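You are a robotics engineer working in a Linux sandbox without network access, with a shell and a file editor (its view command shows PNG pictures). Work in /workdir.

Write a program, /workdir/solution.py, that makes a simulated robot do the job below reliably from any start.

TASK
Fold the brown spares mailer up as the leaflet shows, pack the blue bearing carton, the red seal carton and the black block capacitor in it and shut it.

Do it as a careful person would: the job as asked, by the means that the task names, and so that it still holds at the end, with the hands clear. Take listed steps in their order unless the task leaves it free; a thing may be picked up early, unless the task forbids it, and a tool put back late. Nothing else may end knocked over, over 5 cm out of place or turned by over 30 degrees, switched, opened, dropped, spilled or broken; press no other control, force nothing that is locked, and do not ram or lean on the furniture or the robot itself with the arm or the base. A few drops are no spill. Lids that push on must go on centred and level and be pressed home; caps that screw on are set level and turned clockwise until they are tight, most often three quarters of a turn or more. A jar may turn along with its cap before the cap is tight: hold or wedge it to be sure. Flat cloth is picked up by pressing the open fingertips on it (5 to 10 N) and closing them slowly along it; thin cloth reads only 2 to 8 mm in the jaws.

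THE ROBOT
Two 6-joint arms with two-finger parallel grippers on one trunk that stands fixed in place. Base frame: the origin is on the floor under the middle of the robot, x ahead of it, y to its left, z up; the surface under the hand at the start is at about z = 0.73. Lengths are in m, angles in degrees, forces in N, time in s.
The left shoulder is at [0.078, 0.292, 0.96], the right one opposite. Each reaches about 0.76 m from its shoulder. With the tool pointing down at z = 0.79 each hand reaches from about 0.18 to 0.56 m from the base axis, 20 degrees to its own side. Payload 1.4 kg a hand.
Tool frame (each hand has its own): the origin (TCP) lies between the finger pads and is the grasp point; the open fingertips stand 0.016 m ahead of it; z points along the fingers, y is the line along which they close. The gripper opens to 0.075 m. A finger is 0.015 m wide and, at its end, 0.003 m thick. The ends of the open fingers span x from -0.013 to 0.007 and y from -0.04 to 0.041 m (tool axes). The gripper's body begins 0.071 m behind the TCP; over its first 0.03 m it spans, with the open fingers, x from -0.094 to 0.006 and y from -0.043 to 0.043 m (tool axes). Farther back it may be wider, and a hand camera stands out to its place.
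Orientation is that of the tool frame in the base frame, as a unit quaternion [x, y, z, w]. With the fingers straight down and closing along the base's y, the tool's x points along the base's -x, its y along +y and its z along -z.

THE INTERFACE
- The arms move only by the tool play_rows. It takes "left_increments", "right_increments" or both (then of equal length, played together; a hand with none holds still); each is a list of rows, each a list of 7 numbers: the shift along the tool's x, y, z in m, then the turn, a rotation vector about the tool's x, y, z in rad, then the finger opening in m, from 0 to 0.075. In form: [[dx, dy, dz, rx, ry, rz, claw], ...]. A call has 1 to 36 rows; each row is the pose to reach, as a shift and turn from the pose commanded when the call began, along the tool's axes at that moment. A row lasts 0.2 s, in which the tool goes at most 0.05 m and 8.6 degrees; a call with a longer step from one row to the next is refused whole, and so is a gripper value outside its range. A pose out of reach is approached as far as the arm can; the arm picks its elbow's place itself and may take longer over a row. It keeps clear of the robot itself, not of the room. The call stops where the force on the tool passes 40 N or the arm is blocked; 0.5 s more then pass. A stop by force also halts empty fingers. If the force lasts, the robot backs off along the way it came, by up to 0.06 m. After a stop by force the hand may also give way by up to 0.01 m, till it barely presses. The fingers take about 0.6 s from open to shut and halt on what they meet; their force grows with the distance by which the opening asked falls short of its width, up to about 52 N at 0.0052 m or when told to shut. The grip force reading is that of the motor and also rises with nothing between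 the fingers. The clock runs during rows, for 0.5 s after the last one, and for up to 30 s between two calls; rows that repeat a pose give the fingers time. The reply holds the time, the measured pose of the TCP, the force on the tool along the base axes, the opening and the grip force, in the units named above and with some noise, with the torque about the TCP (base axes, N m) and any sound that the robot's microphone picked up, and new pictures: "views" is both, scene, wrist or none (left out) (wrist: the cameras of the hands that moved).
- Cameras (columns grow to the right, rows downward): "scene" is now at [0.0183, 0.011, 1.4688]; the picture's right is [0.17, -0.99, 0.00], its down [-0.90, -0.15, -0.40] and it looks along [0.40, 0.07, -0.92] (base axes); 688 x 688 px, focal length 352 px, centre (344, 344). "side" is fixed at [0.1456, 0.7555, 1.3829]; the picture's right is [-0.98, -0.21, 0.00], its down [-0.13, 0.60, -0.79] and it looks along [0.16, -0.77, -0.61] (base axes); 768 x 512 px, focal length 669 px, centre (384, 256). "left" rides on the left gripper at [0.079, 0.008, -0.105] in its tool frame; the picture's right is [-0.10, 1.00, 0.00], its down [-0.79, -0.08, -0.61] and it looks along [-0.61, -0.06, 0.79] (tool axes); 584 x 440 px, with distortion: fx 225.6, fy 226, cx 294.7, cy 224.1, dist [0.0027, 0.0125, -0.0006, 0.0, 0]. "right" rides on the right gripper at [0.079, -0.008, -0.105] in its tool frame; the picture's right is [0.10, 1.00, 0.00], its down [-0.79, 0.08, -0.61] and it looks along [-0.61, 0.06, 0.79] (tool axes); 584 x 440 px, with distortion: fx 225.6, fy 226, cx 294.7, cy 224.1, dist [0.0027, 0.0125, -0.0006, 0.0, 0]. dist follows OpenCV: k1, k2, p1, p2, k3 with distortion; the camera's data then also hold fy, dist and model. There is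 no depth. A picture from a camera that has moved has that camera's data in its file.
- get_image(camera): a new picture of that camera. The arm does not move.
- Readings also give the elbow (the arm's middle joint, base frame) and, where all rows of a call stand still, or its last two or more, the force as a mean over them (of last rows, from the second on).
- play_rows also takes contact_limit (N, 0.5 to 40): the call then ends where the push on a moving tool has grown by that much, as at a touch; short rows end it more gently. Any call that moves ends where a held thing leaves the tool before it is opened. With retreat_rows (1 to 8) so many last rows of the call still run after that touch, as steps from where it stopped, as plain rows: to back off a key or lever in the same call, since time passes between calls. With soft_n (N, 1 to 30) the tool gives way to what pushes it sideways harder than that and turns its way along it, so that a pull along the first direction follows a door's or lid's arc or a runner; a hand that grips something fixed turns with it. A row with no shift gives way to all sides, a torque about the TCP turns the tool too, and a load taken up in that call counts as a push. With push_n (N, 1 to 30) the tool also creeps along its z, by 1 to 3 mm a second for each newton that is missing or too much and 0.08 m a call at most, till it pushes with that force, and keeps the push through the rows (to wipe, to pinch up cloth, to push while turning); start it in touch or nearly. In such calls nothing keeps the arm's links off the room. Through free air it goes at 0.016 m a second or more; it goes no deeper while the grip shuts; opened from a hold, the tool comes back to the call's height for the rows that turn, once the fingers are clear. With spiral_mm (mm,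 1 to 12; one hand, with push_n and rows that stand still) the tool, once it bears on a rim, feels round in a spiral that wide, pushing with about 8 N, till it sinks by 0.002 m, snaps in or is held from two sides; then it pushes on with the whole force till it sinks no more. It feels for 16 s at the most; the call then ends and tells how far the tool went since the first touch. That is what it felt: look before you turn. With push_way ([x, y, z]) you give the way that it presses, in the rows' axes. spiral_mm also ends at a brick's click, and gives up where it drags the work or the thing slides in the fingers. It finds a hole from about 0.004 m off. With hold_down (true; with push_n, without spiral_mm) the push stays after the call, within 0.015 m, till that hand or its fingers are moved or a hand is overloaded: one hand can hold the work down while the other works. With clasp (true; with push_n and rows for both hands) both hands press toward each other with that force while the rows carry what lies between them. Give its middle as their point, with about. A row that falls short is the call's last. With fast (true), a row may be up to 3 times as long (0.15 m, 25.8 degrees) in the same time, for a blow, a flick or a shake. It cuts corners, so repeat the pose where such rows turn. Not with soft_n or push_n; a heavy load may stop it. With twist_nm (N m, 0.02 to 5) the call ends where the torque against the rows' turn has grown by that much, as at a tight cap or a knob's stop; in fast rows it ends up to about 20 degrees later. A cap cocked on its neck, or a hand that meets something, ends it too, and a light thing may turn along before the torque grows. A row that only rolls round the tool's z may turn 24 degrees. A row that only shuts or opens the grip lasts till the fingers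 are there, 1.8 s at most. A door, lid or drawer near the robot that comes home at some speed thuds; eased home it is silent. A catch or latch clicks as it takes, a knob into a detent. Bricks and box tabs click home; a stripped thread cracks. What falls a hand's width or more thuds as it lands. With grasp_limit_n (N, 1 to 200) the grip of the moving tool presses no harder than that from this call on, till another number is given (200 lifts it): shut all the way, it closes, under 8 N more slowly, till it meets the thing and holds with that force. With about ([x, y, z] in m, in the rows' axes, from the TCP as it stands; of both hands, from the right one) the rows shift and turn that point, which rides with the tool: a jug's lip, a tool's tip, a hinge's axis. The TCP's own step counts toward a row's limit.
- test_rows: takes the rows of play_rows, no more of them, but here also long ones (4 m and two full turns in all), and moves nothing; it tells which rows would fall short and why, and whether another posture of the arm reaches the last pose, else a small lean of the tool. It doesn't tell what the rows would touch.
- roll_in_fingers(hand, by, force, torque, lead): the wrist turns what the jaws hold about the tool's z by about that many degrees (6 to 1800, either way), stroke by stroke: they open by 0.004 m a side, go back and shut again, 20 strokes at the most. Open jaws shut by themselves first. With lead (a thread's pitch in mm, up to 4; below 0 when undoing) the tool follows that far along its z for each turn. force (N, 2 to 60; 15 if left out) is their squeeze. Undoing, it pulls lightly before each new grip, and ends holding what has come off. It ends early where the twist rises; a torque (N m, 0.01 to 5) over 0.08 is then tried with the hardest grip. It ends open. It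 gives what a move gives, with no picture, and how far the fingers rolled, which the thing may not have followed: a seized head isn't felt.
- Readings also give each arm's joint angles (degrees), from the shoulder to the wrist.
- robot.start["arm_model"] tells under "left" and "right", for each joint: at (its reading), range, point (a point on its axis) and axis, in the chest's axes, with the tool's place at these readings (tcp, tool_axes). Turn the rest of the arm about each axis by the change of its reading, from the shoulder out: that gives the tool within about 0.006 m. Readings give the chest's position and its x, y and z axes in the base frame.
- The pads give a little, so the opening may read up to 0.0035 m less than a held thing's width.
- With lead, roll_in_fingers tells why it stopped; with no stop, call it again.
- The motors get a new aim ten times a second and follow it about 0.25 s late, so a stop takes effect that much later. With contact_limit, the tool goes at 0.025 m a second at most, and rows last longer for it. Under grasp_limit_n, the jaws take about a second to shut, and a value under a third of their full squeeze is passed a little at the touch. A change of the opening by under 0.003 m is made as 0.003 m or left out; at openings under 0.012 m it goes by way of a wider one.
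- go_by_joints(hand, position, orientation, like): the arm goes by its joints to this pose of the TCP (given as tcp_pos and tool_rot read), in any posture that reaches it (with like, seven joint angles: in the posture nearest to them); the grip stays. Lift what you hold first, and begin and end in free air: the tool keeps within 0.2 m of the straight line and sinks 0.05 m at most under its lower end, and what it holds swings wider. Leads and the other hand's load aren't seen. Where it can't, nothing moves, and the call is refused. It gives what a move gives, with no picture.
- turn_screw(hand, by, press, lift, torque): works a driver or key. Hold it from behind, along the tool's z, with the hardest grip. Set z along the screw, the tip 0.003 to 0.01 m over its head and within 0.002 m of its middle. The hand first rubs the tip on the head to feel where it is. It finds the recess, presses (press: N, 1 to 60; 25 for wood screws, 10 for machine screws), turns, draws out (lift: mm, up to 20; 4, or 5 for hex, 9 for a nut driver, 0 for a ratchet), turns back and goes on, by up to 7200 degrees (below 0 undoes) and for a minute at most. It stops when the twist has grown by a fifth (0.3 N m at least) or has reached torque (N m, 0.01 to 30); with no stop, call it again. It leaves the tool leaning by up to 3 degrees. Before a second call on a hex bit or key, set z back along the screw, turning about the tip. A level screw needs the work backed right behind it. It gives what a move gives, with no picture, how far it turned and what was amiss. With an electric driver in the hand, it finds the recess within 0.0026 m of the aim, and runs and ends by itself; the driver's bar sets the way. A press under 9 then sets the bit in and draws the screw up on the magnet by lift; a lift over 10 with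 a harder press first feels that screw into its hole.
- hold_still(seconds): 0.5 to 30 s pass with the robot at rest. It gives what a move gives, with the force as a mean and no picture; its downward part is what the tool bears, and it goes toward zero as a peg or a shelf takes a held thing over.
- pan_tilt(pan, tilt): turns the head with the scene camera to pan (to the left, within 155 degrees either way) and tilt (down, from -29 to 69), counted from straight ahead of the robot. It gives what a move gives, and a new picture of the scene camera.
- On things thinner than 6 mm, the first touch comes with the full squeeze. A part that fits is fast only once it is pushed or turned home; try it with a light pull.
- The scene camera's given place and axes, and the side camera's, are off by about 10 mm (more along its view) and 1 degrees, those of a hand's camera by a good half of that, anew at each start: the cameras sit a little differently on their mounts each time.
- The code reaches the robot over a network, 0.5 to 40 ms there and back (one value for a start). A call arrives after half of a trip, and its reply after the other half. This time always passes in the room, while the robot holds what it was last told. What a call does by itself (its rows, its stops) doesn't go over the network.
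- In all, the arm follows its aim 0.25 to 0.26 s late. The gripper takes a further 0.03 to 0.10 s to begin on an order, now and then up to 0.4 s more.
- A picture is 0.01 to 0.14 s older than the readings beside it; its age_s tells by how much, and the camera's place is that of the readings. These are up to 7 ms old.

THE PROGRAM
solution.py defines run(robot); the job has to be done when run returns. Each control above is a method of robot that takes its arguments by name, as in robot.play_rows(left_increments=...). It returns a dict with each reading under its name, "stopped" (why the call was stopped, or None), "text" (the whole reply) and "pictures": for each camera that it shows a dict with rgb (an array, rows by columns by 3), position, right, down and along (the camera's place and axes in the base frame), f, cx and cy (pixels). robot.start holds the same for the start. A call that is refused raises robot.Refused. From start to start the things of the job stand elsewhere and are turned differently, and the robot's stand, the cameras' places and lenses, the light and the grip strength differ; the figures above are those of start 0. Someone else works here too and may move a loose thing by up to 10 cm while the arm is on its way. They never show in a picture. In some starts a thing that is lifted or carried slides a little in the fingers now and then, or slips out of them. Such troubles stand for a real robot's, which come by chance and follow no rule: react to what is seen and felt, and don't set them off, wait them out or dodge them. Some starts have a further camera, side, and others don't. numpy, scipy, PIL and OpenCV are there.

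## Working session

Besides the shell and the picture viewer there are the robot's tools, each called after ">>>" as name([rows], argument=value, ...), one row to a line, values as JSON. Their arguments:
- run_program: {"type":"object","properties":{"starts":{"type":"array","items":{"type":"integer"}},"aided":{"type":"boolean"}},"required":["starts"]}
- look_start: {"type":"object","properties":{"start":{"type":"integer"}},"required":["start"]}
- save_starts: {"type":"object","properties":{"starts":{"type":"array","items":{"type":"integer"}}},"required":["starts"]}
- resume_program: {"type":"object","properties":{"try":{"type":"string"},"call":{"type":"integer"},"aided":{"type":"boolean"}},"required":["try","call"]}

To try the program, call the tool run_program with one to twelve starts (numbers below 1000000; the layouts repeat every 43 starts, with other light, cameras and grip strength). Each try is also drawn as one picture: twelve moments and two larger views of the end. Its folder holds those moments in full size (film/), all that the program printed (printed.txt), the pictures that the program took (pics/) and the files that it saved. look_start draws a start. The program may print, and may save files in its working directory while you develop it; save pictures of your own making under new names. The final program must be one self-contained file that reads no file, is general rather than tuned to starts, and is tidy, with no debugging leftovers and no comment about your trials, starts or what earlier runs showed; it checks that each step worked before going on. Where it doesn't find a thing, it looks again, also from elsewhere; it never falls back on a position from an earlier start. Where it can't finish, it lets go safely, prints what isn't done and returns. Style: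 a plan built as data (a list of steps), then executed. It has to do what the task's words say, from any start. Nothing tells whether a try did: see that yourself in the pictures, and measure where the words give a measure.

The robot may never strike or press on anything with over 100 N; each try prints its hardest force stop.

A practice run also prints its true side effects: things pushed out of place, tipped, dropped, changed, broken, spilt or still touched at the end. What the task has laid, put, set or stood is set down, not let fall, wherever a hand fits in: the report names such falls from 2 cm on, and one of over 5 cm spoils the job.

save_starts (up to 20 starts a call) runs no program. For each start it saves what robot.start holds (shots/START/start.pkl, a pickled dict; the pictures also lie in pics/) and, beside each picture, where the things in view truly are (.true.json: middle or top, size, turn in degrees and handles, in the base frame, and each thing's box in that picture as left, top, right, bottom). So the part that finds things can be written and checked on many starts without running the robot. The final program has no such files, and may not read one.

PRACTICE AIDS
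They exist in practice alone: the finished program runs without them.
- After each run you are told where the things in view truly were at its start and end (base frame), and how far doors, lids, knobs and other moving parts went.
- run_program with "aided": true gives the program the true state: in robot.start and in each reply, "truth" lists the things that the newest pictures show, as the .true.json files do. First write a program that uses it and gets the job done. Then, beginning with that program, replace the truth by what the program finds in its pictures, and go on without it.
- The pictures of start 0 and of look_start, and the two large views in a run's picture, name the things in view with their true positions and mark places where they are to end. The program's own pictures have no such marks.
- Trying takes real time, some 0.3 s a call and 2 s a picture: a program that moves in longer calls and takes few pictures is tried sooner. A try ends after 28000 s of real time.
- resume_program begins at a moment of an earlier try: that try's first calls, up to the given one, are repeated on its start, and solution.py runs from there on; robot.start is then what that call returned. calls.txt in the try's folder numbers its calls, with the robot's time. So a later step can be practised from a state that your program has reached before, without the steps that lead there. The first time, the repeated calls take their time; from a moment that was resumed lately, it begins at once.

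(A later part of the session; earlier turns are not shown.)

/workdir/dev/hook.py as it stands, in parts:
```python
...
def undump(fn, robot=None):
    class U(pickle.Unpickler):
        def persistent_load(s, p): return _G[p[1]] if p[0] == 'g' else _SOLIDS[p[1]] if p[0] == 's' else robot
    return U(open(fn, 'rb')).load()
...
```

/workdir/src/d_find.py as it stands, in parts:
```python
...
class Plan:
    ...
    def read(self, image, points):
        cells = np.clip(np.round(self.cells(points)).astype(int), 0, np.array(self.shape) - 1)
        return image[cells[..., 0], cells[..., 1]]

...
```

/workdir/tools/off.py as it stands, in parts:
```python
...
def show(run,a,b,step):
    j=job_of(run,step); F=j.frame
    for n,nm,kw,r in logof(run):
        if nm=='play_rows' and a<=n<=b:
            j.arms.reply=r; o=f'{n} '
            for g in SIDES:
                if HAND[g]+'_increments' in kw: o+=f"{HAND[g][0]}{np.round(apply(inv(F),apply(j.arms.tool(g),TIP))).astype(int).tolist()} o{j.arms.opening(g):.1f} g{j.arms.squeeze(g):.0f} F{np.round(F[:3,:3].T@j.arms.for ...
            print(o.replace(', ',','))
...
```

```bash
cd /workdir; cat src/f_job.py src/h_plan.py
```

```text
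# ---------------------------------------------------------------- the job

WORK, SWING = on_bench(385, 0, -90), on_bench(310, 0, -90)
MIDDLE = np.array([0, 55.0, 0])
DOWN = axes(-UP, np.array([-1.0, 0, 0]))
OPEN, SLACK, HARD, GENTLE = 75, 24, 200, 9
PACK_TILT, GRIP_TILTS = 30, (30, 15, 0, 38, 45, -15, -30, 52, -40)
OPEN_BOX = {"front": 90, "back": 90, **{(name, side): 90 for name in ("front ear", "back ear", "outer", "top", "inner") for side in SIDES}}
LOOKOUTS = (((270, 330, 970), 0.55), ((250, 130, 985), 0.5), ((420, 250, 985), 0.38))
TOUCHES = [(side * x, y) for side in SIDES for x, y in ((193, 0), (125, 0), (55, 0), (60, -83), (60, 83), (55, 170), (45, 240))]
CALIBRATION_POSES = (((150, -40, 150), 0, (0, 0, 0)), ((170, 0, 130), 0, (0, 0, 90)), ((100, -50, 100), 0, (30, 0, 90)),
                     ((130, 40, 110), 0, (52, 25, 0)), ((200, 0, 80), 0, (52, 0, 0)), ((130, 14, 100), 38, (0, 0, 0)),
                     ((70, 50, 130), 0, (70, 0, 90)), ((110, -70, 100), 0, (32, 0, 60)))


def ready(side):
    return placed((270, -270 * side, 930), DOWN)


def aside(side):
    return placed((270, -330 * side, 970), DOWN)


def raised(T, height):
    return shift(z=height) @ T


def walls(frame, angles):
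    return [(PANELS[name].solid, frame @ T, 22) for name, T in unfold(angles).items()
            if apply(T, PANELS[name].solid.corners)[:, 2].max() > 10]


def apart(A, B):
    """The distance and the angle between two poses."""
    return norm((A - B)[:3, 3]), norm(turn_of(inv(A) @ B))


class Bench:
    """What is where on the bench, and how to get the blank and the parts into place."""

    def __init__(self, robot):
        self.arms = Arms(robot)
        self.frame, self.angles = WORK, dict.fromkeys(PANELS, 0.0)
        self.places, self.holds = {}, {}
        self.attempt = 0
        self.plan = whole_bench(5)
        self.top = self.clear = np.zeros(self.plan.shape, bool)

    def at(self, side, point, R, force=None, offset=TIP):
        """A tool pose given in the mailer's frame, pushing with a force."""
        T = self.frame @ placed(point, R, offset)
        return T if force is None else loaded(side, T, self.frame[:3, :3] @ force, offset)

    def go(self, side, *waypoints, **options):
        return self.arms.move({side: waypoints}, **options)

    def settle(self, side, T, opening):
        """Goes to a pose in free air and makes up for what the joints' friction leaves."""
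        self.go(side, (T, opening), dwell=1)
        for _ in range(2):
            miss = (T - self.arms.tool(side))[:3, 3]
            if 1.5 < norm(miss) < 12:
                self.go(side, shift(*miss) @ self.arms.aim(side), dwell=1)

    def both(self, path, **options):
        return self.arms.move({side: path(side) for side in SIDES}, **options)

    def close(self, side, limit=HARD):
        """Shuts the fingers till they rest, and returns their opening."""
        for _ in range(5):
            self.go(side, 0, grasp_limit_n=limit, may_stop=True)
            if self.arms.squeeze(side) > 0.5 * min(limit, 30) or self.arms.opening(side) < 1:
                break
        return self.arms.opening(side)

    def press(self, side, force):
        """Bears down with a force, going by what is felt."""
        for _ in range(3):
            missing = force - self.arms.force(side)[2]
            if abs(missing) > 2.5:
                self.go(side, loaded(side, self.arms.aim(side), -missing * UP), dwell=1, may_stop=True)

    def views(self, cameras=(SCENE, *SIDES)):
        return [self.arms.view(camera) for camera in cameras]

    def free(self, side, T, opening, things=()):
        """Whether an arm can take a pose without touching the robot's beam or the things."""
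        if spare(side, T) < 5:
            return False
        points = np.vstack([apply(P, solid.points) for solid, P in arm_solids(side, T, opening)])
        return BEAM.gap(np.eye(4), points) > 15 and all(solid.gap(P, points) > gap for solid, P, gap in things)

    def withdraw(self, side):
        """A hand lets go and backs away."""
        T = self.arms.tool(side)
        self.holds.pop(side, None)
        self.go(side, (T, self.arms.opening(side)), may_stop=True)
        if self.arms.squeeze(side) > 3 or self.arms.opening(side) < 15:
            self.go(side, min(self.arms.opening(side) + 38, OPEN), grasp_limit_n=HARD, may_stop=True)
        if T[2, 3] < BENCH + 170:
            self.go(side, raised(T @ shift(z=-80), 30), speed=100, may_stop=True)
        self.go(side, ready(side), may_stop=True)

    def recover(self):
        for side in SIDES:
            if side not in self.holds:
                self.withdraw(side)

    def let_go(self):
        for side in SIDES:
            self.withdraw(side)

    # ---- looking round

    def find_blank(self):
        self.both(lambda side: [(aside(side), OPEN)], grasp_limit_n=HARD)
        for pan, tilt in ((0, 58), (-20, 55), (20, 55), (0, 45)):
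            self.arms.call("pan_tilt", pan=pan, tilt=tilt)
            self.arms.hues.clear()
            frame = find_blank(self.arms.view(SCENE))
            if frame is not None:
                self.frame = frame
                return
        raise Failed("the blank is not to be seen")

    def calibrate(self):
        """Looks at the blank from many postures, to learn where hands and cameras really are."""
        calibration = self.arms.calibration
        views = self.views()
        for (x, y, z), tilt, lean in CALIBRATION_POSES:
            self.both(lambda side: [WORK @ placed((side * x, y, z), rx(tilt) @ leaning(side, *lean))], dwell=2)
            views += self.views(SIDES)
        self.both(lambda side: [aside(side)], dwell=2)
        views += self.views([SCENE])
        before, after = find_blank(views[0]), find_blank(views[-1])
        expect(before is not None and after is not None, "the blank is not to be seen")
        expect(max(apart(before, after)) < 3, "the blank was moved")
        calibration.frames.append(after)
        earlier = list(calibration.sightings)
        for search in (40, 0):
            calibration.sightings = list(earlier)
            for view in views:
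                view.pose = calibration.camera(view.camera, view.given, view.reading)
                seen_from, fit = sight_blank(view, calibration.frames[-1], search * (view.camera != SCENE))
                if fit.share > 0.45 and fit.support > 25:
                    calibration.add(view, seen_from, fit.covariance)
            misses = calibration.solve()[len(earlier):]
        self.frame = calibration.frames[-1]
        for camera in CAMERAS:
            self.arms.hues[camera] = measure_hues([view for view in views if view.camera == camera], self.frame)
        expect((misses < 2.5).sum() >= 14, "the pictures of the blank do not agree")

    def find_parts(self, parts):
        """Finds parts anywhere on the bench, from other postures if need be.  Returns the views."""
        found, taken = dict.fromkeys(parts, (0, None)), []
        for (x, y, z), enough in LOOKOUTS:
            self.both(lambda side: [placed((x, -y * side, z), DOWN)], dwell=2)
            views = self.views()
            taken += views
            found.update({part: max(best, part.search(views), key=lambda pair: pair[0]) for part, best in found.items() if best[0] < enough})
            missing = [part for part, (score, _) in found.items() if score < enough]
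            if not missing:
                self.places.update({part: place for part, (_, place) in found.items()})
                return taken
        raise Failed(f"the {missing[0].name} is not to be seen")

    def survey(self):
        """Finds the parts and maps the bench top."""
        plan, views = self.plan, self.find_parts(PARTS)
        bare = np.any([(view.benchness(colours) > 0.75) & shown for view in views
                       for colours, shown in [view.plan(plan.grid)]], axis=0)
        bare = cv2.medianBlur(bare.astype(np.uint8), 3)
        _, labels, stats, _ = cv2.connectedComponentsWithStats(cv2.morphologyEx(bare, cv2.MORPH_OPEN, np.ones((3, 3))))
        points = plan.grid[(labels > 0) & (stats[labels, cv2.CC_STAT_AREA] * plan.step ** 2 > 2e4)][:, :2]
        expect(len(points), "the bench is not to be seen")
        ours = plan.mask(footprint(self.frame) + [part.footprint(T) for part, T in self.places.items()], 15)
        self.top = plan.mask([points[ConvexHull(points).vertices]])
        self.clear = self.top & (ours | (bare > 0))

    def span(self):
        """From where to where the bench is clear straight ahead of the robot."""
        ahead, xs = np.abs(self.plan.y[0]) < 140, self.plan.x[:, 0]
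        edge = xs[(self.top[:, ahead].mean(1) > 0.5).argmax()]
        return edge, xs[((self.clear[:, ahead].mean(1) < 0.65) & (xs > edge + 300) | (xs == xs[-1])).argmax()]

    # ---- the parts

    def obstacles(self, but=None):
        """The bodies that stand on the bench, each with its pose and the gap to keep from it."""
        return [(part.solid, T, 7) for part, T in self.places.items() if part is not but] + walls(self.frame, self.angles)

    def grips(self, part, place, any_way=False):
        """The ways in which the part's hand can take it, as a pose in the part's frame and a width, the easiest
        first.  To be packed, it must be taken squarely across its first size with the hand at the packing tilt."""
        side, things = part.side, self.obstacles(part) + ([] if any_way else walls(WORK, OPEN_BOX))
        for askew, tilt in product((0, 12, -12), GRIP_TILTS) if any_way else [(0, PACK_TILT)]:
            grips = [(placed((0, 0, 2.5 + 6.5 * abs(sind(tilt))), rz(yaw + askew) @ rx(tilt) @ leaning(side)), part.size[yaw // 90 % 2])
                     for yaw in range(0, 360, 90 if any_way else part.period)]
            for grip, width in sorted(grips, key=lambda pair: apart(ready(side), place @ pair[0])[1]):
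                above = raised(place @ grip, 70)
                way = [place @ grip, above] + [between(above, ready(side), share) for share in (0.3, 0.6)]
                if all(self.free(side, T, width + SLACK, things) for T in way):
                    yield grip, width

    def handy(self, part, place):
        return next(self.grips(part, place), None) is not None

    def take(self, part, any_way=False):
        """Picks a part up, looking for it from just above or, where glare hides it, from afar.  Returns the grip."""
        side, confirmed = part.side, False
        for _ in range(4):
            place = self.places[part]
            grip, width = next(self.grips(part, place, any_way), (None, 0))
            expect(width, f"the {part.name} lies where the hand cannot take it")
            self.go(side, (raised(place @ grip, 70), width + SLACK), dwell=2)
            seen = part.sight(*self.views([side]), place)
            if seen is None and confirmed:
                break
            if seen is None:
                self.go(side, ready(side))
                self.find_parts([part])
                confirmed = apart(place, self.places[part])[0] < 10
                continue
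            turned = wrap(yaw_of(seen) - yaw_of(place), part.period)
            self.places[part] = on_bench(*seen[:2, 3], yaw_of(place) + turned)
            if apart(place, seen)[0] < 15 and abs(turned) < 12:
                break
        else:
            raise Failed(f"the {part.name} is not where it was seen")
        T = self.places[part] @ grip
        self.settle(side, raised(T, 32), width + SLACK)
        down = self.go(side, raised(self.arms.aim(side), -32), speed=25, contact_limit=6, may_stop=True)
        if not (down or self.arms.tool(side)[2, 3] < T[2, 3] + 4) or not -4 < self.close(side, GENTLE) - width < 4 + 3 * any_way:
            self.go(side, width + SLACK)
            self.go(side, raised(T, 70))
            raise Failed(f"the hand missed the {part.name}")
        return grip

    def carry(self, part, *waypoints, **options):
        opening = self.arms.opening(part.side)
        done = self.go(part.side, *waypoints, may_stop=True, laden=True, **options)
        expect(done and self.arms.opening(part.side) > opening - 7, f"the {part.name} slipped out")

    def room(self, part):
        """Where on the bench a part is out of the way of all that happens to the blank."""
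        plan, frames = self.plan, self.drag_path() + [on_bench(x, 0, -90) for x in (310, 350, 385)]
        swept = [shape for frame in frames for shape in footprint(frame)] + [np.array(oblong(345, 445, -320, 320))]
        return ~plan.mask(swept, 50) & (-part.side * plan.y > 205) & (np.hypot(plan.x - 60, plan.y + 300 * part.side) < 560)

    def ways_aside(self, part, grip):
        """Places where a part is in nobody's way and handy for packing, the best first, each with the way there."""
        side, plan, start = part.side, self.plan, self.places[part]
        others = plan.mask([other.footprint(T) for other, T in self.places.items() if other is not part])
        crowding = np.maximum(60 - plan.distance(~self.clear), 0) * 2 + np.maximum(80 - plan.distance(others), 0) * 2
        cost = (np.hypot(plan.x - start[0, 3], plan.y - start[1, 3]) * 0.1 + crowding + 2 * plan.distance(self.room(part))
                + np.maximum(np.abs(np.hypot(plan.x - 60, plan.y + 300 * side) - 410) - 110, 0))

        def takeable(place):
            """The other parts that can be taken while this one lies at a place: squarely, if their turn has been."""
            self.places[part] = place
            parts = {other for other, T in self.places.items() if other is not part
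                     and next(self.grips(other, T, any_way=PARTS.index(other) > PARTS.index(part)), None)}
            self.places[part] = start
            return parts

        before = takeable(shift(x=-1000))
        for i, turned in product(np.argsort(cost, axis=None)[:900:6], (0, 45, -45, 90, -90)):
            x, y = plan.x.flat[i], plan.y.flat[i]
            place = on_bench(x, y, atan2d(y + 300 * side, x - 60) - atan2d(*-grip[1::-1, 0]) + turned)
            way = [raised(between(start, place, share) @ grip, 35) for share in np.linspace(0, 1, 5)]
            if (self.free(side, place @ grip, OPEN, self.obstacles(part)) and self.handy(part, place)
                    and all(self.free(side, T, OPEN) for T in way[:0:-1]) and takeable(place) >= before):
                yield place, way

    def move_aside(self, part):
        """Puts a part where it is in nobody's way and handy for packing, unless it lies so already."""
        side = part.side
        if self.plan.read(self.plan.distance(self.room(part)), self.places[part][:3, 3]) < 12 and self.handy(part, self.places[part]):
            return
        grip = self.take(part, any_way=True)
        place, way = next(self.ways_aside(part, grip), (self.places[part], []))
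        self.carry(part, *way, raised(place @ grip, 10), speed=120)
        self.places[part] = place
        self.go(side, place @ grip, speed=25, contact_limit=4, may_stop=True)
        self.go(side, self.arms.opening(side) + SLACK)
        self.go(side, raised(place @ grip, 70), ready(side))
        expect(way, f"there is no room for the {part.name}")

    # ---- squaring the blank

    def goal(self):
        return on_bench(np.clip(self.span()[0] + 75, 365, 410), 0, -90)

    def drag_path(self):
        """Poses of the blank on its way to where it is folded, short of what stands behind it."""
        start, goal = (T @ shift(*MIDDLE) for T in (self.frame, self.goal()))
        distance, angle = apart(start, goal)
        path = [between(start, goal, share) @ shift(*-MIDDLE) for share in np.linspace(0, 1, 2 + int(max(distance / 25, angle / 9)))]
        limit = max(self.span()[1] - 15, *(np.vstack(footprint(T))[:, 0].max() for T in (path[0], path[-1])))
        return [shift(x=min(0, limit - np.vstack(footprint(T))[:, 0].max())) @ T for T in path]

    def drag_ways(self, side, path):
        """For each place where a hand may press on the blank, its poses for as far as it can follow the path."""
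        things, inland = self.obstacles(), self.plan.distance(~self.top)
        for point in TOUCHES:
            way = (placed(p, WORK[:3, :3] @ rx(np.interp(p[0], (350, 620), (0, 35))) @ leaning(side, 20))
                   for p in (apply(T, (*point, CARD)) for T in path))
            yield list(takewhile(lambda T: self.plan.read(inland, apply(T, TIP)) > 10 and self.free(side, T, 0, things), way))

    def best_drag(self, path):
        """The ways of both hands that get the blank farthest along its path."""
        def abreast(poses):
            return poses[0][1, 3] - poses[1][1, 3] > 130

        pairs = (list(takewhile(abreast, zip(*ways))) for ways in product(*(self.drag_ways(side, path) for side in SIDES)))
        best = max(pairs, key=lambda pair: len(pair) and len(pair) - abs(apart(*pair[0])[0] - 270) / 150)
        expect(len(best) > 1, "the hands cannot drag the blank")
        return dict(zip(SIDES, zip(*best)))

    def drag(self, ways):
        """Both hands press on the blank and take it along, correcting their lag and their push at each waypoint."""
        def onward(side, a, b):
            A, B = ways[side][a], ways[side][b]
            catch_up = shift(*np.clip(0.7 * (A - self.arms.tool(side))[:2, 3], -12, 12))
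            return [loaded(side, catch_up @ B @ inv(A) @ self.arms.aim(side), 0.8 * (self.arms.force(side)[2] - 8) * UP)]

        self.both(lambda side: [(raised(ways[side][0], 60), 0), raised(ways[side][0], 10)])
        self.both(lambda side: [ways[side][0]], speed=30)
        stops = [0, 0, *range(len(ways[LEFT])), -1, -1]
        for a, b in zip(stops, stops[1:]):
            if not self.both(lambda side: onward(side, a, b), speed=80, may_stop=True):
                break
        self.both(lambda side: [self.arms.tool(side), raised(self.arms.tool(side), 60)], speed=80)

    def find_flat(self):
        """Finds the flat blank anew."""
        views = self.views()
        frame = find_blank(views[0])
        expect(frame is not None, "the blank is not to be seen")
        fit = EdgeFit(views, lambda v: (frame @ nudge((v[0], v[1], 0, 0, 0, v[2])), self.angles), (10, 10, 3), (8, 5, 4, 4))
        self.frame = fit.frame

    def square_blank(self):
        """Drags the blank with the fingertips to the middle of the bench, its lid away from the robot."""
        for slack in (1, 1, 1, 1, 1.25, 1.5, 1.75, 2):
            self.both(lambda side: [aside(side)], dwell=1)
            self.find_flat()
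            distance, angle = apart(self.frame, self.goal())
            if distance < 12 * slack and angle < 4 * slack:
                return
            self.drag(self.best_drag(self.drag_path()))
        raise Failed("the blank does not stay where it is dragged")
# ---------------------------------------------------------------- the plan

TRIES = 4
PLAN = [
    ("find the blank", Job.find_blank),
    ("learn the hands' and cameras' errors", Job.calibrate),
    ("find the parts", Job.survey),
    *((f"move the {part.name} aside", Job.move_aside, part) for part in PARTS),
    ("square the blank", Job.square_blank),
    ("raise the front wall", Job.raise_front),
    ("hold the front wall", Job.take_front, LEFT),
    ("raise the back wall", Job.crease_back),
    ("fold the right back ear", Job.fold_back_ear, RIGHT),
    ("fold the right front ear", Job.fold_front_ear, RIGHT),
    ("change hands", Job.take_front, RIGHT),
    ("fold the left back ear", Job.fold_back_ear, LEFT),
    ("fold the left front ear", Job.fold_front_ear, LEFT),
    ("join the left ears", Job.join_ears, LEFT),
    ("roll the right side wall", Job.roll_side, RIGHT),
    ("roll the left side wall", Job.roll_side, LEFT),
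    ("let the box go", Job.let_wall, LEFT),
    *((f"pack the {part.name}", Job.pack, part) for part in PARTS),
    ("hold the lid", Job.clamp_lid, LEFT),
    ("fold the tuck flap", Job.fold_tuck, RIGHT),
    ("fold the right wing", Job.fold_wing, RIGHT),
    ("let the lid go", Job.unclamp_lid, LEFT),
    ("fold the left wing", Job.fold_wing, LEFT),
    ("crease the lid", Job.crease_lid),
    ("shut the lid", Job.shut, LEFT),
]
BACK_TO = {"crease the lid": "hold the lid"}


def succeeds(job, name, action, *arguments):
    try:
        action(job, *arguments)
    except (Failed, ValueError) as failure:
        print(f"{name}: {failure}")
        return False
    return True


def execute(job, number=0):
    """Goes through the plan, trying again where a step fails.  Returns the names of the steps not done."""
    names, failures = [step[0] for step in PLAN], Counter()
    while number < len(PLAN):
        name = names[number]
        job.attempt = failures[name]
        if succeeds(job, *PLAN[number]):
            number += 1
            continue
        failures[name] += 1
        if failures[name] == TRIES:
            succeeds(job, "let go", Job.let_go)
            break
        succeeds(job, "back off", Job.recover)
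        number = names.index(BACK_TO.get(name, name))
    return names[number:]


def run(robot):
    undone = execute(Job(robot))
    print("Not done: " + "; ".join(undone) if undone else "The mailer is folded, packed and shut.")
```

```bash
cd /workdir; cat src/e_arms.py src/b_model.py; cat dev/hook.py; cat tools/off.py
```

```text
# ---------------------------------------------------------------- the robot

SCENE = 0
CAMERAS = {SCENE: "scene", **HAND}
SAG = np.array([0, 0.07, 0.04, 0.4, 0, 0])


class Failed(Exception):
    """A step did not come out as it should."""


def expect(condition, complaint):
    if not condition:
        raise Failed(complaint)


def sag(side, q):
    """How far the joints give under the arm's weight beyond what their motors read."""
    T, places, ways = arm_at(side, q)
    centres = np.array([places[1:3].mean(0), places[2:4].mean(0), places[3], places[4], apply(T, (-35, 0, -100))])
    masses = np.array([1.5, 1.2, 0.5, 0.5, 1.0]) * (np.array([1, 2, 2, 3, 5]) >= np.arange(6)[:, None])
    levers = masses @ centres - masses.sum(1, keepdims=True) * places
    return SAG * -9.8e-3 * np.cross(ways, levers)[:, 2]


class Calibration:
    """Learns from pictures of the flat blank how the joints and the cameras really sit."""

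    def __init__(self):
        self.joints = {side: np.zeros(6) for side in SIDES}
        self.mounts = {camera: np.zeros(6) for camera in CAMERAS}
        self.frames, self.sightings = [], []

    def true_tool(self, side, reading):
        q = joints_for(side, reading)[0]
        return arm_at(side, q + self.joints[side] + sag(side, q))[0]

    def tool_to_ask(self, side, T):
        q = joints_for(side, T)[0]
        return T @ inv(arm_at(side, q)[0]) @ arm_at(side, q - self.joints[side] - sag(side, q))[0]

    def camera(self, camera, given, reading):
        if camera != SCENE:
            given = self.true_tool(camera, reading) @ inv(reading) @ given
        return given @ nudge(self.mounts[camera])

    def add(self, view, seen_from, covariance):
        """Notes from where a camera sees the blank, as it lies at the last of the frames."""
        noise = covariance + np.diag([0.4] * 3 + [0.15] * 3) ** 2
        self.sightings.append((view.camera, view.given, view.reading, len(self.frames) - 1,
                               inv(self.frames[-1]) @ seen_from, inv(np.linalg.cholesky(noise))))

    def solve(self):
        """Fits joints, mounts and frames to all sightings; returns how well these agree."""
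        start = [frame.copy() for frame in self.frames]
        spread = np.array([3] * 12 + [12, 12, 12, 1.5, 1.5, 1.5] + [8, 8, 8, 1, 1, 1] * 2 + [100] * 3 * len(start))

        def misses(v):
            self.joints = dict(zip(SIDES, v[:12].reshape(2, 6)))
            self.mounts = dict(zip((SCENE, *SIDES), v[12:30].reshape(3, 6)))
            self.frames = [frame @ nudge((x, y, 0, 0, 0, yaw)) for frame, (x, y, yaw) in zip(start, v[30:].reshape(-1, 3))]
            return np.concatenate([v / spread] + [scale @ nudge_of(inv(self.camera(*taken)) @ self.frames[number] @ seen)
                                                  for *taken, number, seen, scale in self.sightings])

        def weigh(miss, part):
            sizes = (miss[len(spread):].reshape(-1, 6) ** 2).mean(1)
            return np.r_[np.ones(len(spread)), np.repeat(1 / (1 + part * sizes / 4), 6)]

        v = np.r_[[*self.joints.values(), *(self.mounts[c] for c in (SCENE, *SIDES))]].ravel()
        v = np.r_[v, np.zeros(3 * len(start))]
        for _ in range(3):
            v = gauss_newton(misses, v, weigh)[0]
        return np.sqrt((misses(v)[len(spread):].reshape(-1, 6) ** 2).mean(1))


class Arms:
    """Moves and reads the robot in corrected poses.  A waypoint is a pose, an opening or a pair of both."""

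    def __init__(self, robot):
        self.robot, self.reply = robot, robot.start
        self.calibration, self.hues = Calibration(), {}
        self.asked = {side: self.reading(side) for side in SIDES}
        self.claw = {side: min(self.opening(side), 75) for side in SIDES}
        self.clicks = 0

    def call(self, name, **arguments):
        try:
            self.reply = getattr(self.robot, name)(**arguments)
        except self.robot.Refused as refusal:
            raise Failed(f"the robot refused a move ({refusal})")
        self.clicks += "click" in str(self.reply.get("heard", ""))

    def reading(self, side):
        return pose(Rotation.from_quat(self.reply[HAND[side] + "_tool_rot"]).as_matrix(),
                    np.multiply(self.reply[HAND[side] + "_tcp_pos"], 1000))

    def tool(self, side):
        return self.calibration.true_tool(side, self.reading(side))

    def aim(self, side):
        return self.calibration.true_tool(side, self.asked[side])

    def opening(self, side):
        return self.reply[HAND[side] + "_opening"] * 1000

    def squeeze(self, side):
        return self.reply[HAND[side] + "_finger_force"]

    def force(self, side):
        return np.array(self.reply[HAND[side] + "_force"])

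    def completed(self, side, waypoint, T, opening):
        """The pose and the opening to ask for at a waypoint, which keeps what it does not tell."""
        if np.isscalar(waypoint):
            return T, waypoint
        if isinstance(waypoint, tuple):
            waypoint, opening = waypoint
        return self.calibration.tool_to_ask(side, waypoint), opening

    def rows(self, paths, speed, spin):
        """The waypoints of the hands cut into rows that keep in step, and for each row its waypoint's number."""
        last = {side: (self.asked[side], self.claw[side]) for side in paths}
        rows, numbers = {side: [] for side in paths}, []
        for i in range(max(map(len, paths.values()))):
            ends = {side: self.completed(side, path[min(i, len(path) - 1)], *last[side]) for side, path in paths.items()}
            legs = [nudge_of(inv(last[side][0]) @ ends[side][0]) for side in paths]
            count = int(np.ceil(max(max(norm(leg[:3]) / speed, norm(leg[3:]) / spin, 0.1) for leg in legs) / 0.2))
            for side in paths:
                (A, a), (B, b) = last[side], ends[side]
                rows[side] += [(between(A, B, k / count), a + (b - a) * k / count) for k in range(1, count + 1)]
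            last, numbers = ends, numbers + [i] * count
        return rows, numbers

    def anchor(self, side, T):
        """Tells the robot anew which pose a hand is asked to hold; rows count from there."""
        try:
            self.call("go_by_joints", hand=HAND[side], position=(T[:3, 3] / 1000).tolist(),
                      orientation=Rotation.from_matrix(T[:3, :3]).as_quat().tolist(), like=self.reply[HAND[side] + "_joint angles"])
        except Failed:
            T = self.reading(side)
        self.asked[side] = self.reading(side) if self.reply["stopped"] else T

    def play(self, rows, **options):
        """Plays rows of poses and openings.  Returns the number of the row in which they were stopped and why, or None."""
        for first in range(0, len(rows[min(rows)]), 36):
            increments = {}
            for side, steps in rows.items():
                back = inv(self.asked[side])
                increments[HAND[side] + "_increments"] = [
                    [*map(float, nudge_of(back @ T) * np.repeat([1e-3, np.pi / 180], 3)), float(np.clip(claw, 0, 75)) / 1000]
                    for T, claw in steps[first:first + 36]]
            self.call("play_rows", **increments, **options)
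            why = self.reply["stopped"]
            row = re.search(r"row (\d+)", why or "")
            count = min(first + (int(row[1]) if row else 36), len(steps))
            for side, steps in rows.items():
                self.asked[side], self.claw[side] = steps[count - 1]
            if why:
                for side in sorted(SIDES, key=lambda side: side not in rows):
                    self.anchor(side, self.reading(side) if side in rows else self.asked[side])
                return count - 1, why
            for side in [side for side in rows if any(key.startswith(HAND[side]) and "out of reach" in key for key in self.reply)]:
                pushing = norm(self.force(side)) > 6 and spare(side, self.asked[side]) > 3
                self.anchor(side, self.asked[side] if pushing else self.reading(side))
        return None

    def move(self, paths, speed=150, spin=35, dwell=0, may_stop=False, laden=False, **options):
        """Plays the waypoints of one hand or both, and returns whether they were played to the end.  Card that snaps
        away from the fingers stops the robot as a lost load would; only a laden hand takes that for one."""
        for _ in range(4):
            rows, numbers = self.rows(paths, speed, spin)
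            stop = self.play({side: steps + steps[-1:] * dwell for side, steps in rows.items()}, **options)
            if stop is None:
                return True
            row, why = stop
            if laden or "left the tool" not in why:
                break
            number = numbers[min(row, len(numbers) - 1)]
            paths = {side: path[min(number, len(path) - 1):] for side, path in paths.items()}
        expect(may_stop, why)
        return False

    def view(self, camera):
        view = View(self.robot.get_image(camera=CAMERAS[camera])["pictures"][CAMERAS[camera]])
        view.camera, view.reading = camera, None if camera == SCENE else self.reading(camera)
        view.pose = self.calibration.camera(camera, view.given, view.reading)
        view.blockers = [(BEAM, np.eye(4))] + [body for side in SIDES for body in
                                               arm_solids(side, self.tool(side), self.opening(side), side != camera)]
        if camera not in self.hues:
            self.hues[camera] = guess_hues(view)
        view.bench, view.card = self.hues[camera]
        return view
# ---------------------------------------------------------------- the mailer

CARD = 3.0
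HALF_WIDTH, HALF_DEPTH, WALL_TOP = 93.3, 51.6, 64.5
LID_HINGE, LID_HALF, LID_END = 114.5, 82.2, 214.0
EAR_HINGE = 90.0
CREASE_MOMENTS = ((0, 14.5, 90, 175), (0, 1.05, 1.2, 2.1))


class Panel:
    """A stiff part of the blank: its outline as it lies flat, and the crease that it hangs on."""

    def __init__(self, outline, parent=None, hinge=(0, 0), axis=(0, 0)):
        self.parent, self.hinge, self.axis = parent, np.array([*hinge, 0.0]), np.array([*axis, 0.0])
        self.outline = np.array(outline, float)
        self.solid = Solid([(x, y, z) for x, y in outline for z in (-CARD / 2, CARD / 2)])
        self.width = np.ptp(self.outline @ self.axis[:2])
        rim = []
        for a, b in zip(self.outline, np.roll(self.outline, -1, axis=0)):
            count, along = int(round(norm(b - a) / 7)), unit(b - a)
            out = np.array([along[1], -along[0]])
            out *= np.sign(out @ (a - self.outline.mean(0)))
            rim += [(*(a + (b - a) * (i + 0.5) / count), 0, *along, 0, *out, 0) for i in range(count)]
        self.rim = np.array(rim).reshape(-1, 3, 3)


def oblong(x0, x1, y0, y1):
    return [(x0, y0), (x1, y0), (x1, y1), (x0, y1)]


def make_panels():
    ear = ((90, 54), (137, 55), (137, 97), (112, 110), (90, 111))
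    wing = ((82.2, 115.4), (103, 122.6), (122, 138.4), (135.7, 159), (135.7, 187), (82.2, 207))
    tuck = ((77.7, 214), (77.7, 249), (71.6, 264), (56.5, 270))
    inner = ((163.1, -48.5), (223, -45.7), (223, 45.7), (163.1, 48.5))
    panels = {"base": Panel(oblong(-HALF_WIDTH, HALF_WIDTH, -HALF_DEPTH, HALF_DEPTH))}
    for wall, end in (("front", -1), ("back", 1)):
        panels[wall] = Panel(oblong(-90, 90, end * HALF_DEPTH, end * LID_HINGE), "base", (0, end * HALF_DEPTH), (end, 0))
    panels["lid"] = Panel(oblong(-LID_HALF, LID_HALF, LID_HINGE, LID_END), "back", (0, LID_HINGE), (1, 0))
    panels["tuck"] = Panel(list(tuck) + [(-x, y) for x, y in tuck[::-1]], "lid", (0, LID_END), (1, 0))
    for side in SIDES:
        for name, outline, parent, hinge in (
                ("front ear", [(x, -y - (y > 100)) for x, y in ear], "front", EAR_HINGE),
                ("back ear", ear, "back", EAR_HINGE),
                ("wing", wing, "lid", LID_HALF),
                ("outer", oblong(HALF_WIDTH, 156.3, -52.6, 52.6), "base", HALF_WIDTH),
                ("top", oblong(156.3, 163.1, -49, 49), ("outer", side), 156.3),
                ("inner", inner, ("top", side), 163.1)):
            panels[name, side] = Panel([(side * x, y) for x, y in outline], parent, (side * hinge, 0), (0, -side))
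    return panels


PANELS = make_panels()


def unfold(angles, names=PANELS):
    """Where the panels are in the mailer's frame, given the angles of the creases."""
    poses = {None: shift(z=CARD / 2)}

    def place(name):
        if name not in poses:
            panel = PANELS[name]
            poses[name] = place(panel.parent) @ about(turn(angles.get(name, 0) * panel.axis), panel.hinge)
        return poses[name]

    return {name: place(name) for name in names}


def panel_pose(name, angles):
    return unfold(angles, [name])[name]


def spot(name, angles, point):
    """Where a point of the flat blank has got to."""
    return apply(panel_pose(name, angles), point)


def effort(name, angles, point):
    """The force at a point of a panel that bends its crease on, at first elastically and then for good."""
    panel, angle = PANELS[name], angles[name]
    lever = norm(cross(panel.axis, np.array([*point, 0]) - panel.hinge))
    return panel_pose(name, angles)[:3, 2] * panel.width * np.interp(angle, *CREASE_MOMENTS) / lever


# ======================================================== dev hook
import pickle, sys, time, io, traceback
np.set_printoptions(precision=1, suppress=True, linewidth=200, legacy="1.25")
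_G = globals()
def _known():
    K = {id(v): ('g', k) for k, v in _G.items() if isinstance(v, (type, Part)) and getattr(v, '__module__', None) == Part.__module__}
    for i, s in enumerate(_SOLIDS): K[id(s)] = ('s', i)
    return K
_SOLIDS = [BEAM, LIMB, *PALM, *CAMERA_MOUNT, *WRIST, *FINGER[-1], *FINGER[1]]
def dump(obj, fn, robot=None):
    K = _known(); K[id(robot)] = ('r', 0) if robot is not None else None
    class P(pickle.Pickler):
        def persistent_id(s, o): return K.get(id(o))
    with open(fn, 'wb') as f: P(f).dump(obj)
def undump(fn, robot=None):
    class U(pickle.Unpickler):
        def persistent_load(s, p): return _G[p[1]] if p[0] == 'g' else _SOLIDS[p[1]] if p[0] == 's' else robot
    return U(open(fn, 'rb')).load()
_vi = View.__init__
def _vinit(s, pic): _vi(s, pic); s.raw = np.asarray(pic['rgb'], np.uint8)
View.__init__ = _vinit
View.__getstate__ = lambda s: {k: v for k, v in s.__dict__.items() if k != 'rgb'}
def _vset(s, d): s.floor = 0; s.__dict__.update(d); s.rgb = cv2.GaussianBlur(s.raw.astype(np.float32), (0, 0), 0.6)
View.__setstate__ = _vset
def short(n):
    if isinstance(n, tuple): return ''.join(w[0] for w in n[0].split()) + 'LR'[n[1] > 0]
    return n
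def tname(n):
    if isinstance(n, tuple): return HAND[n[1]] + ' ' + {'wing': 'lid wing', 'outer': 'outer wall', 'top': 'wall top', 'inner': 'inner wall'}.get(n[0], n[0])
    return {'front': 'front wall', 'back': 'back wall', 'tuck': 'tuck flap'}.get(n, n)
class Spy:
    def __init__(s, robot): s.r = robot; s.n = 0; s.truth = {}; s.fresh = {}; s.Refused = robot.Refused; s.start = robot.start; s.note(robot.start); s.log = []
    def note(s, r):
        if 'truth' in r and r.get('pictures'):
            for t in r['truth']:
                n = t['name'].replace('brown spares mailer', 'm'); s.truth[n] = t; s.fresh[n] = getattr(s, 'moves', 0)
    def __getattr__(s, name):
        if name in ('moves',): return 0
        f = getattr(s.r, name)
        def call(**kw):
            try: r = f(**kw)
            except s.Refused as e: print(f'   [{s.n}] REFUSED', name, str(e)[:150]); raise
            s.n += 1
            if name != 'get_image': s.moves += 1
            s.note(r); s.log.append((s.n, name, kw, {k: v for k, v in r.items() if k not in ('pictures', 'text', 'truth')}))
            for k, v in r.items():
                if 'out of reach' in k: print(f'   [{s.n}] REACH', k[:5], str(v)[:110])
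            if r.get('stopped') and 'as much as' not in r['stopped']: print(f'   [{s.n}] STOP', r['stopped'][11:72])
            if r.get('heard'): print(f'   [{s.n}] heard', r['heard'])
            return r
        return call
    def now(s): return {n: t for n, t in s.truth.items() if s.fresh[n] == s.moves}
def true_angles(job): T = job.arms.robot.now(); return {n: T['m ' + tname(n)]['now'] for n in PANELS if 'm ' + tname(n) in T}
def state(job):
    T = job.arms.robot.now(); A = true_angles(job); m = T.get('m')
    out = f'{job.frame[0,3]:.0f},{job.frame[1,3]:.0f},{yaw_of(job.frame):.0f}'
    if m: out += f'/{m["centre"][0]*1e3:.0f},{m["centre"][1]*1e3:.0f},{m["yaw"]:.0f}' + (f',t{m["tilt"]}' if m.get('tilt') else '')
    for n, a in job.angles.items():
        if n in getattr(job, 'creases', ()) or abs(a - A.get(n, a)) > 5: out += f' {short(n)}{a:.0f}' + (f'/{A[n]:.0f}' if n in A else '')
    return out
def peek(job, tag=''):
    job.arms.robot.get_image(camera='scene'); print('    ', tag, state(job))
def _note(job, tag):
    if not NOTES(job.stepno): return
    spy = job.arms.robot; [spy.get_image(camera=c) for c in NOTECAMS]; A = true_angles(job); m = spy.now().get('m', {}); old = getattr(job, '_old', {}); job._old = {**old, **A}
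    hands = ' '.join(f'{HAND[g][0]}{job.arms.opening(g):.1f}' + str(np.round(job.frame[:3, :3].T @ job.arms.force(g)).astype(int).tolist()).replace(' ', '') for g in SIDES if norm(job.arms.force(g)) > 3 or 0.5 < job.arms.opening(g) < 70)
    print(f'   [{spy.n}] {tag}:', *(f'{short(n)}{a:.0f}' for n, a in A.items() if abs(a - old.get(n, 0)) > (1 if n in ('back', 'front') else 3)), f't{m["tilt"]}' if m.get('tilt') else '', hands)
Job.note = _note
NOTES = lambda i: True
_locate = Job.locate
def _spylocate(job, creases=(), *a, **k):
    job.creases = dict(creases); _locate(job, creases, *a, **k); job._old = {**getattr(job, '_old', {}), **true_angles(job)}; job.seen = state(job)
    if CHEAT:
        A = true_angles(job); m = job.arms.robot.now().get('m'); job.angles.update(A)
        if m and hasattr(job, 'gauge'):
            T = job.gauge @ on_bench(m['centre'][0] * 1e3, m['centre'][1] * 1e3, m['yaw']); d = apart(T, job.frame)
            if d[0] > 4 or d[1] > 2.5: print('   frame off', np.round(d, 1), '-> truth'); job.frame = T
Job.locate = _spylocate
_flat = Bench.find_flat
def _spyflat(job):
    _flat(job); m = job.arms.robot.now().get('m')
    if m: job.gauge = job.frame @ inv(on_bench(m['centre'][0] * 1e3, m['centre'][1] * 1e3, m['yaw']))
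    if NOTES(job.stepno): print('   flat', state(job))
Bench.find_flat = _spyflat
CHEAT = False
NOTES = lambda i: i == 7 or i > 14
_views = Bench.views
def _spyviews(job, *a, **k):
    V = _views(job, *a, **k); spy = job.arms.robot
    if KEEP and job.stepno >= KEEP[0]: dump(dict(views=V, frame=job.frame, angles=dict(job.angles), truth=spy.now(), step=job.stepname, creases=getattr(job, 'creases', {}), gauge=getattr(job, 'gauge', None), caller=sys._getframe(1).f_code.co_name), f'look_{spy.n:03d}.pkl')
    return V
Bench.views = _spyviews
RESUME = None; STOP = None; KEEP = (2,); EXTRA = None
class Halt(Exception): pass
def _wrap(i, name, step):
    def action(job, *arguments):
        spy = job.arms.robot; job.stepno, job.stepname = i, name
        rep = job.arms.reply; job.arms.reply = {k: v for k, v in rep.items() if k != 'pictures'}
        if not job.attempt: dump((job, spy.n), f'state_{i:02d}.pkl', spy)
        if i == STOP: raise Halt()
        n0 = spy.n
        try: step(job, *arguments)
        except Exception as e:
            if not isinstance(e, Failed): print(traceback.format_exc()[-400:])
            _spyviews(job); print(f'{i} [{n0}-{spy.n}] FAIL', state(job), end=' :: ')
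            if not RETRY(i): print(e); raise Halt()
            raise
        if VERBOSE(i) and spy.n > n0: print(f'{i} [{n0}] {name[:20]}: {job.__dict__.pop("seen", "")}')
    return action
def run(robot):
    spy = Spy(robot); first = 0
    if robot.start['t'] > 0.5:
        import glob
        for fn in sorted(glob.glob('/workdir/runs/*/state_[0-9][0-9].pkl'), reverse=True):
            try: job, n = undump(fn, spy)
            except Exception: continue
            r = job.arms.reply
            if abs(r['t'] - robot.start['t']) < 0.6 and all(norm(np.subtract(r[k], robot.start[k])) < 0.002 for k in ('left_tcp_pos', 'right_tcp_pos')): break
        else: raise RuntimeError('no state')
        first = [s[0] for s in PLAN].index(job.stepname) if job.stepname in [s[0] for s in PLAN] else int(fn[-6:-4])
        print('resume', fn[14:], first); spy.n = n; job.arms.reply = robot.start
    else: job = Job(spy)
    for k, v in Job(spy).__dict__.items(): job.__dict__.setdefault(k, v)
    PLAN[:] = [(name, _wrap(i, name, step), *a) for i, (name, step, *a) in enumerate(PLAN)]
    try: print('UNDONE', execute(job, first)[:1])
    except Halt: pass
    except Exception: print(traceback.format_exc()[-600:])
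    if EXTRA: EXTRA(job)
    _spyviews(job); job.arms.reply = {k: v for k, v in job.arms.reply.items() if k != 'pictures'}
    dump((job, spy.n), 'state_end.pkl', spy); pickle.dump(spy.log, open('log.pkl', 'wb'))
VERBOSE = lambda i: i > 5
RETRY = lambda i: True
NOTECAMS = ('scene',)
import glob,sys,json,time
_src='\n\n'.join(open(f).read() for f in sorted(glob.glob('/workdir/src/*.py')))+open('/workdir/dev/hook.py').read()
exec(compile(_src,'src','exec'))
def overlay(v,fit=None,S=2,crop=None,k=0):
    im=cv2.resize(((v.rgb/255.)**.7*255).astype('uint8'),None,fx=S,fy=S,interpolation=cv2.INTER_CUBIC)
    if fit:
        o=fit.outlines[k]; w=fit.weights[sum(len(x.owner) for x in fit.outlines[:k]):]
        for p,k,c in zip(o.pixels,w,o.on_card): cv2.circle(im,tuple(int(x) for x in np.round(((p+.5)*S-.5)*8)),8,((0,255,255) if c else (0,255,0)) if k>.3 else (255,0,0),-1,shift=3)
    if crop: im=im[int(crop[1]*S):int(crop[3]*S),int(crop[0]*S):int(crop[2]*S)]
    return im
def save(ims,cols,fn='/tmp/a.png'):
    ims=list(ims); h=max(i.shape[0] for i in ims); w=max(i.shape[1] for i in ims); ims=[np.pad(i,((0,h-i.shape[0]),(0,w-i.shape[1]),(0,0))) for i in ims]; ims+=[ims[0]*0]*(-len(ims)%cols)
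    cv2.imwrite(fn,np.vstack([np.hstack(ims[k:k+cols]) for k in range(0,len(ims),cols)])[...,::-1])
def job_of(run,step='end'): return undump(f'/workdir/runs/{run}/state_{step if step=="end" else "%02d"%step}.pkl')[0]
def looks(run): return [(int(f[-7:-4]),undump(f)) for f in sorted(glob.glob(f'/workdir/runs/{run}/look_*.pkl'))]
def gaps(job,side,T,opening,angles,skip=(),lim=6):
    """near panels: signed gap of panel points to the arm's solids"""
    out={}
    for n,P in unfold(angles).items():
        if n in skip: continue
        p=PANELS[n]; xs=np.mgrid[p.outline[:,0].min():p.outline[:,0].max()+1:3,p.outline[:,1].min():p.outline[:,1].max()+1:3].reshape(2,-1).T
        xs=np.c_[xs,np.zeros(len(xs))]; xs=xs[(xs@p.solid.planes[:,:3].T+p.solid.planes[:,3]).max(1)<=0.01]; xs=np.vstack([xs,p.rim[:,0]])
        pts=apply(job.frame@P,xs); g=[s.gap(Q,pts)-1.5 for s,Q in arm_solids(side,T,opening)]
        if min(g)<lim: out[short(n)]=(round(min(g)),int(np.argmin(g)))
    return out
def logof(run): return pickle.load(open(f'/workdir/runs/{run}/log.pkl','rb'))
def dense(n,step=4):
    p=PANELS[n]; xs=np.mgrid[p.outline[:,0].min():p.outline[:,0].max()+1:step,p.outline[:,1].min():p.outline[:,1].max()+1:step].reshape(2,-1).T
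    xs=np.c_[xs,np.zeros(len(xs))]; xs=xs[(xs@p.solid.planes[:,:3].T+p.solid.planes[:,3]).max(1)<=0.01]; return np.vstack([xs,p.rim[:,0]])
DENSE={n:dense(n,8) for n in PANELS}
def cloud(angles,names,frame=WORK): return np.vstack([apply(frame@P,DENSE[n]) for n,P in unfold(angles,names).items()])
def clear(side,T,opening,pts,skip=()): return min(s.gap(Q,pts) for i,(s,Q) in enumerate(arm_solids(side,T,opening)[:12]) if i not in skip)-1.5
def floor_gap(side,T,opening,skip=(0,3)): return min(apply(Q,s.corners)[:,2].min() for i,(s,Q) in enumerate(arm_solids(side,T,opening)[:12]) if i not in skip)-BENCH
def show(run,a,b,step):
    j=job_of(run,step); F=j.frame
    for n,nm,kw,r in logof(run):
        if nm=='play_rows' and a<=n<=b:
            j.arms.reply=r; o=f'{n} '
            for g in SIDES:
                if HAND[g]+'_increments' in kw: o+=f"{HAND[g][0]}{np.round(apply(inv(F),apply(j.arms.tool(g),TIP))).astype(int).tolist()} o{j.arms.opening(g):.1f} g{j.arms.squeeze(g):.0f} F{np.round(F[:3,:3].T@j.arms.force(g)).astype(int).tolist()} "
            print(o.replace(', ',','))
def wshow(run,a,b,step):
    j=job_of(run,step)
    for n,nm,kw,r in logof(run):
        if nm=='play_rows' and a<=n<=b:
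            j.arms.reply=r; o=f'{n} '
            for g in SIDES:
                if HAND[g]+'_increments' in kw: o+=f"{HAND[g][0]}{np.round(apply(j.arms.tool(g),TIP)-(0,0,BENCH)).astype(int).tolist()} o{j.arms.opening(g):.1f} g{j.arms.squeeze(g):.0f} F{np.round(j.arms.force(g)).astype(int).tolist()} "
            print(o.replace(', ',','))
def view_of(run,pic,step='end',opening=62):
    j=job_of(run,step); d=json.load(open(f'/workdir/runs/{run}/pics/{pic}.json')); d['rgb']=cv2.imread(f'/workdir/runs/{run}/pics/{pic}.png')[...,::-1]
    v=View(d); side=LEFT if 'left' in pic else RIGHT; o=[w for w in looks(run)[0][1]['views'] if w.camera==side][0]
    v.camera=side; v.reading=v.given@inv(inv(o.reading)@o.given); c=j.arms.calibration; v.pose=c.camera(side,v.given,v.reading)
    v.blockers=[(BEAM,np.eye(4))]+arm_solids(side,c.true_tool(side,v.reading),opening,False); v.bench,v.card=j.arms.hues[side]; return v
```

```bash
cd /workdir; cat runs/108_start99/printed.txt | head -40; cat dev/x.py; python - <<'P'
exec(open('/workdir/tools/off.py').read())
print(undump('/workdir/runs/096_start99/state_15.pkl')[1])
show('096_start99',224,239,15)
P
```

```text
resume 105_start99/state_16.pkl 16
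   [241] start:  l2.1[-1,-1,-1] r40.2[0,0,0]
        box [-2.  1. -0.] finger [ 246. -114.  199.]
   [245] pushed: lid-6 wR-20 t1 l2.4[-1,0,1]
   [251] cleared:  l2.4[1,0,0]
        box [ 0. -2.  0.] finger [201. -15. 145.]
   [255] under: oL4 t11 l2.1[0,1,0]
   [259] raised: oL1 oR46 tR7 iR6  l2.1[-2,-4,13] r19.8[1,1,-1]
   [262] raised: oR68  l2.1[-3,-3,13] r50.4[0,0,0]
   [265] raised: oR88  l2.1[-2,-3,12]
   [267] lifted:  l2.1[-2,-3,12]
        box [-2. -7. -2.] finger [96.  6. 94.]
   [270] w: tR17 iR10  l2.1[-2,-3,11] r74.4[3,-3,6]
        box [-2. -7. -2.] finger [86.  7. 86.]
   [273] w: tR27 iR6  l2.4[-3,-1,11] r73.8[9,-2,9]
        box [-8. -2.  1.] finger [87.  9. 79.]
   [276] w: tR21  l3.0[-7,-3,10] r66.3[15,1,9]
        box [-16.   7.   6.] finger [92.  4. 70.]
   [279] w:  l3.0[-7,-3,9] r58.8[16,-4,20]
        box [-16.   7.   6.] finger [94.  3. 63.]
   [282] w: feR94 beR94  l2.7[-7,-2,10] r52.5[10,-1,22]
        box [-15.   7.   5.] finger [97.  7. 54.]
   [285] w: feR104 beR104 tR34 iR1  l2.7[-7,0,7] r52.2[15,-3,30]
        box [-15.   7.   5.] finger [101.   6.  40.]
STOP=16
NOTECAMS=('scene','right')
def EXTRA(job):
    self=job; side=RIGHT; job.attempt=0
    def tell(tag):
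        job.note(tag); m=job.arms.robot.now()['m']; Ft=job.gauge@on_bench(m['centre'][0]*1e3,m['centre'][1]*1e3,m['yaw']); o=job.arms.opening(side)
        print('        box',np.round(nudge_of(inv(job.frame)@Ft)[[0,1,5]]),'finger',np.round(apply(inv(Ft)@job.arms.tool(side),(0,o/2,16))))
    tell('start'); self.clear_wing(side); tell('cleared'); self.lift_flap(side); tell('lifted')
    for w in (self.flap(side, 80, 86, 16, OPEN, 25),self.flap(side, 68, 74, 10, OPEN, 25), *(self.jaws(side, *row) for row in ((62,68),(52, 60), (41, 54), (25, 52)))):
        self.go(side,w,speed=80,may_stop=True); tell('w')
220
224 l[-94,19,29] o13.2 g0 F[0,0,0] 
225 l[-91,-9,89] o13.2 g0 F[-1,-1,0] 
226 l[-92,-9,89] o44.1 g0 F[0,0,-1] 
227 l[-90,10,34] o44.1 g0 F[0,-1,1] 
228 l[-90,18,27] o44.1 g0 F[-1,-1,1] 
229 l[-90,18,27] o2.1 g52 F[-1,-2,0] 
230 l[-89,18,27] o2.4 g13 F[0,-1,1] 
231 l[-91,5,6] o2.7 g9 F[0,-2,10] 
232 l[-89,4,8] o2.7 g9 F[0,1,-1] 
233 l[-89,4,8] o2.1 g52 F[0,0,0] 
237 r[55,-52,34] o2.1 g52 F[2,-2,2] 
238 r[55,-51,34] o40.2 g0 F[0,-1,0] 
239 r[264,-112,199] o40.2 g0 F[-1,0,-1] 
```

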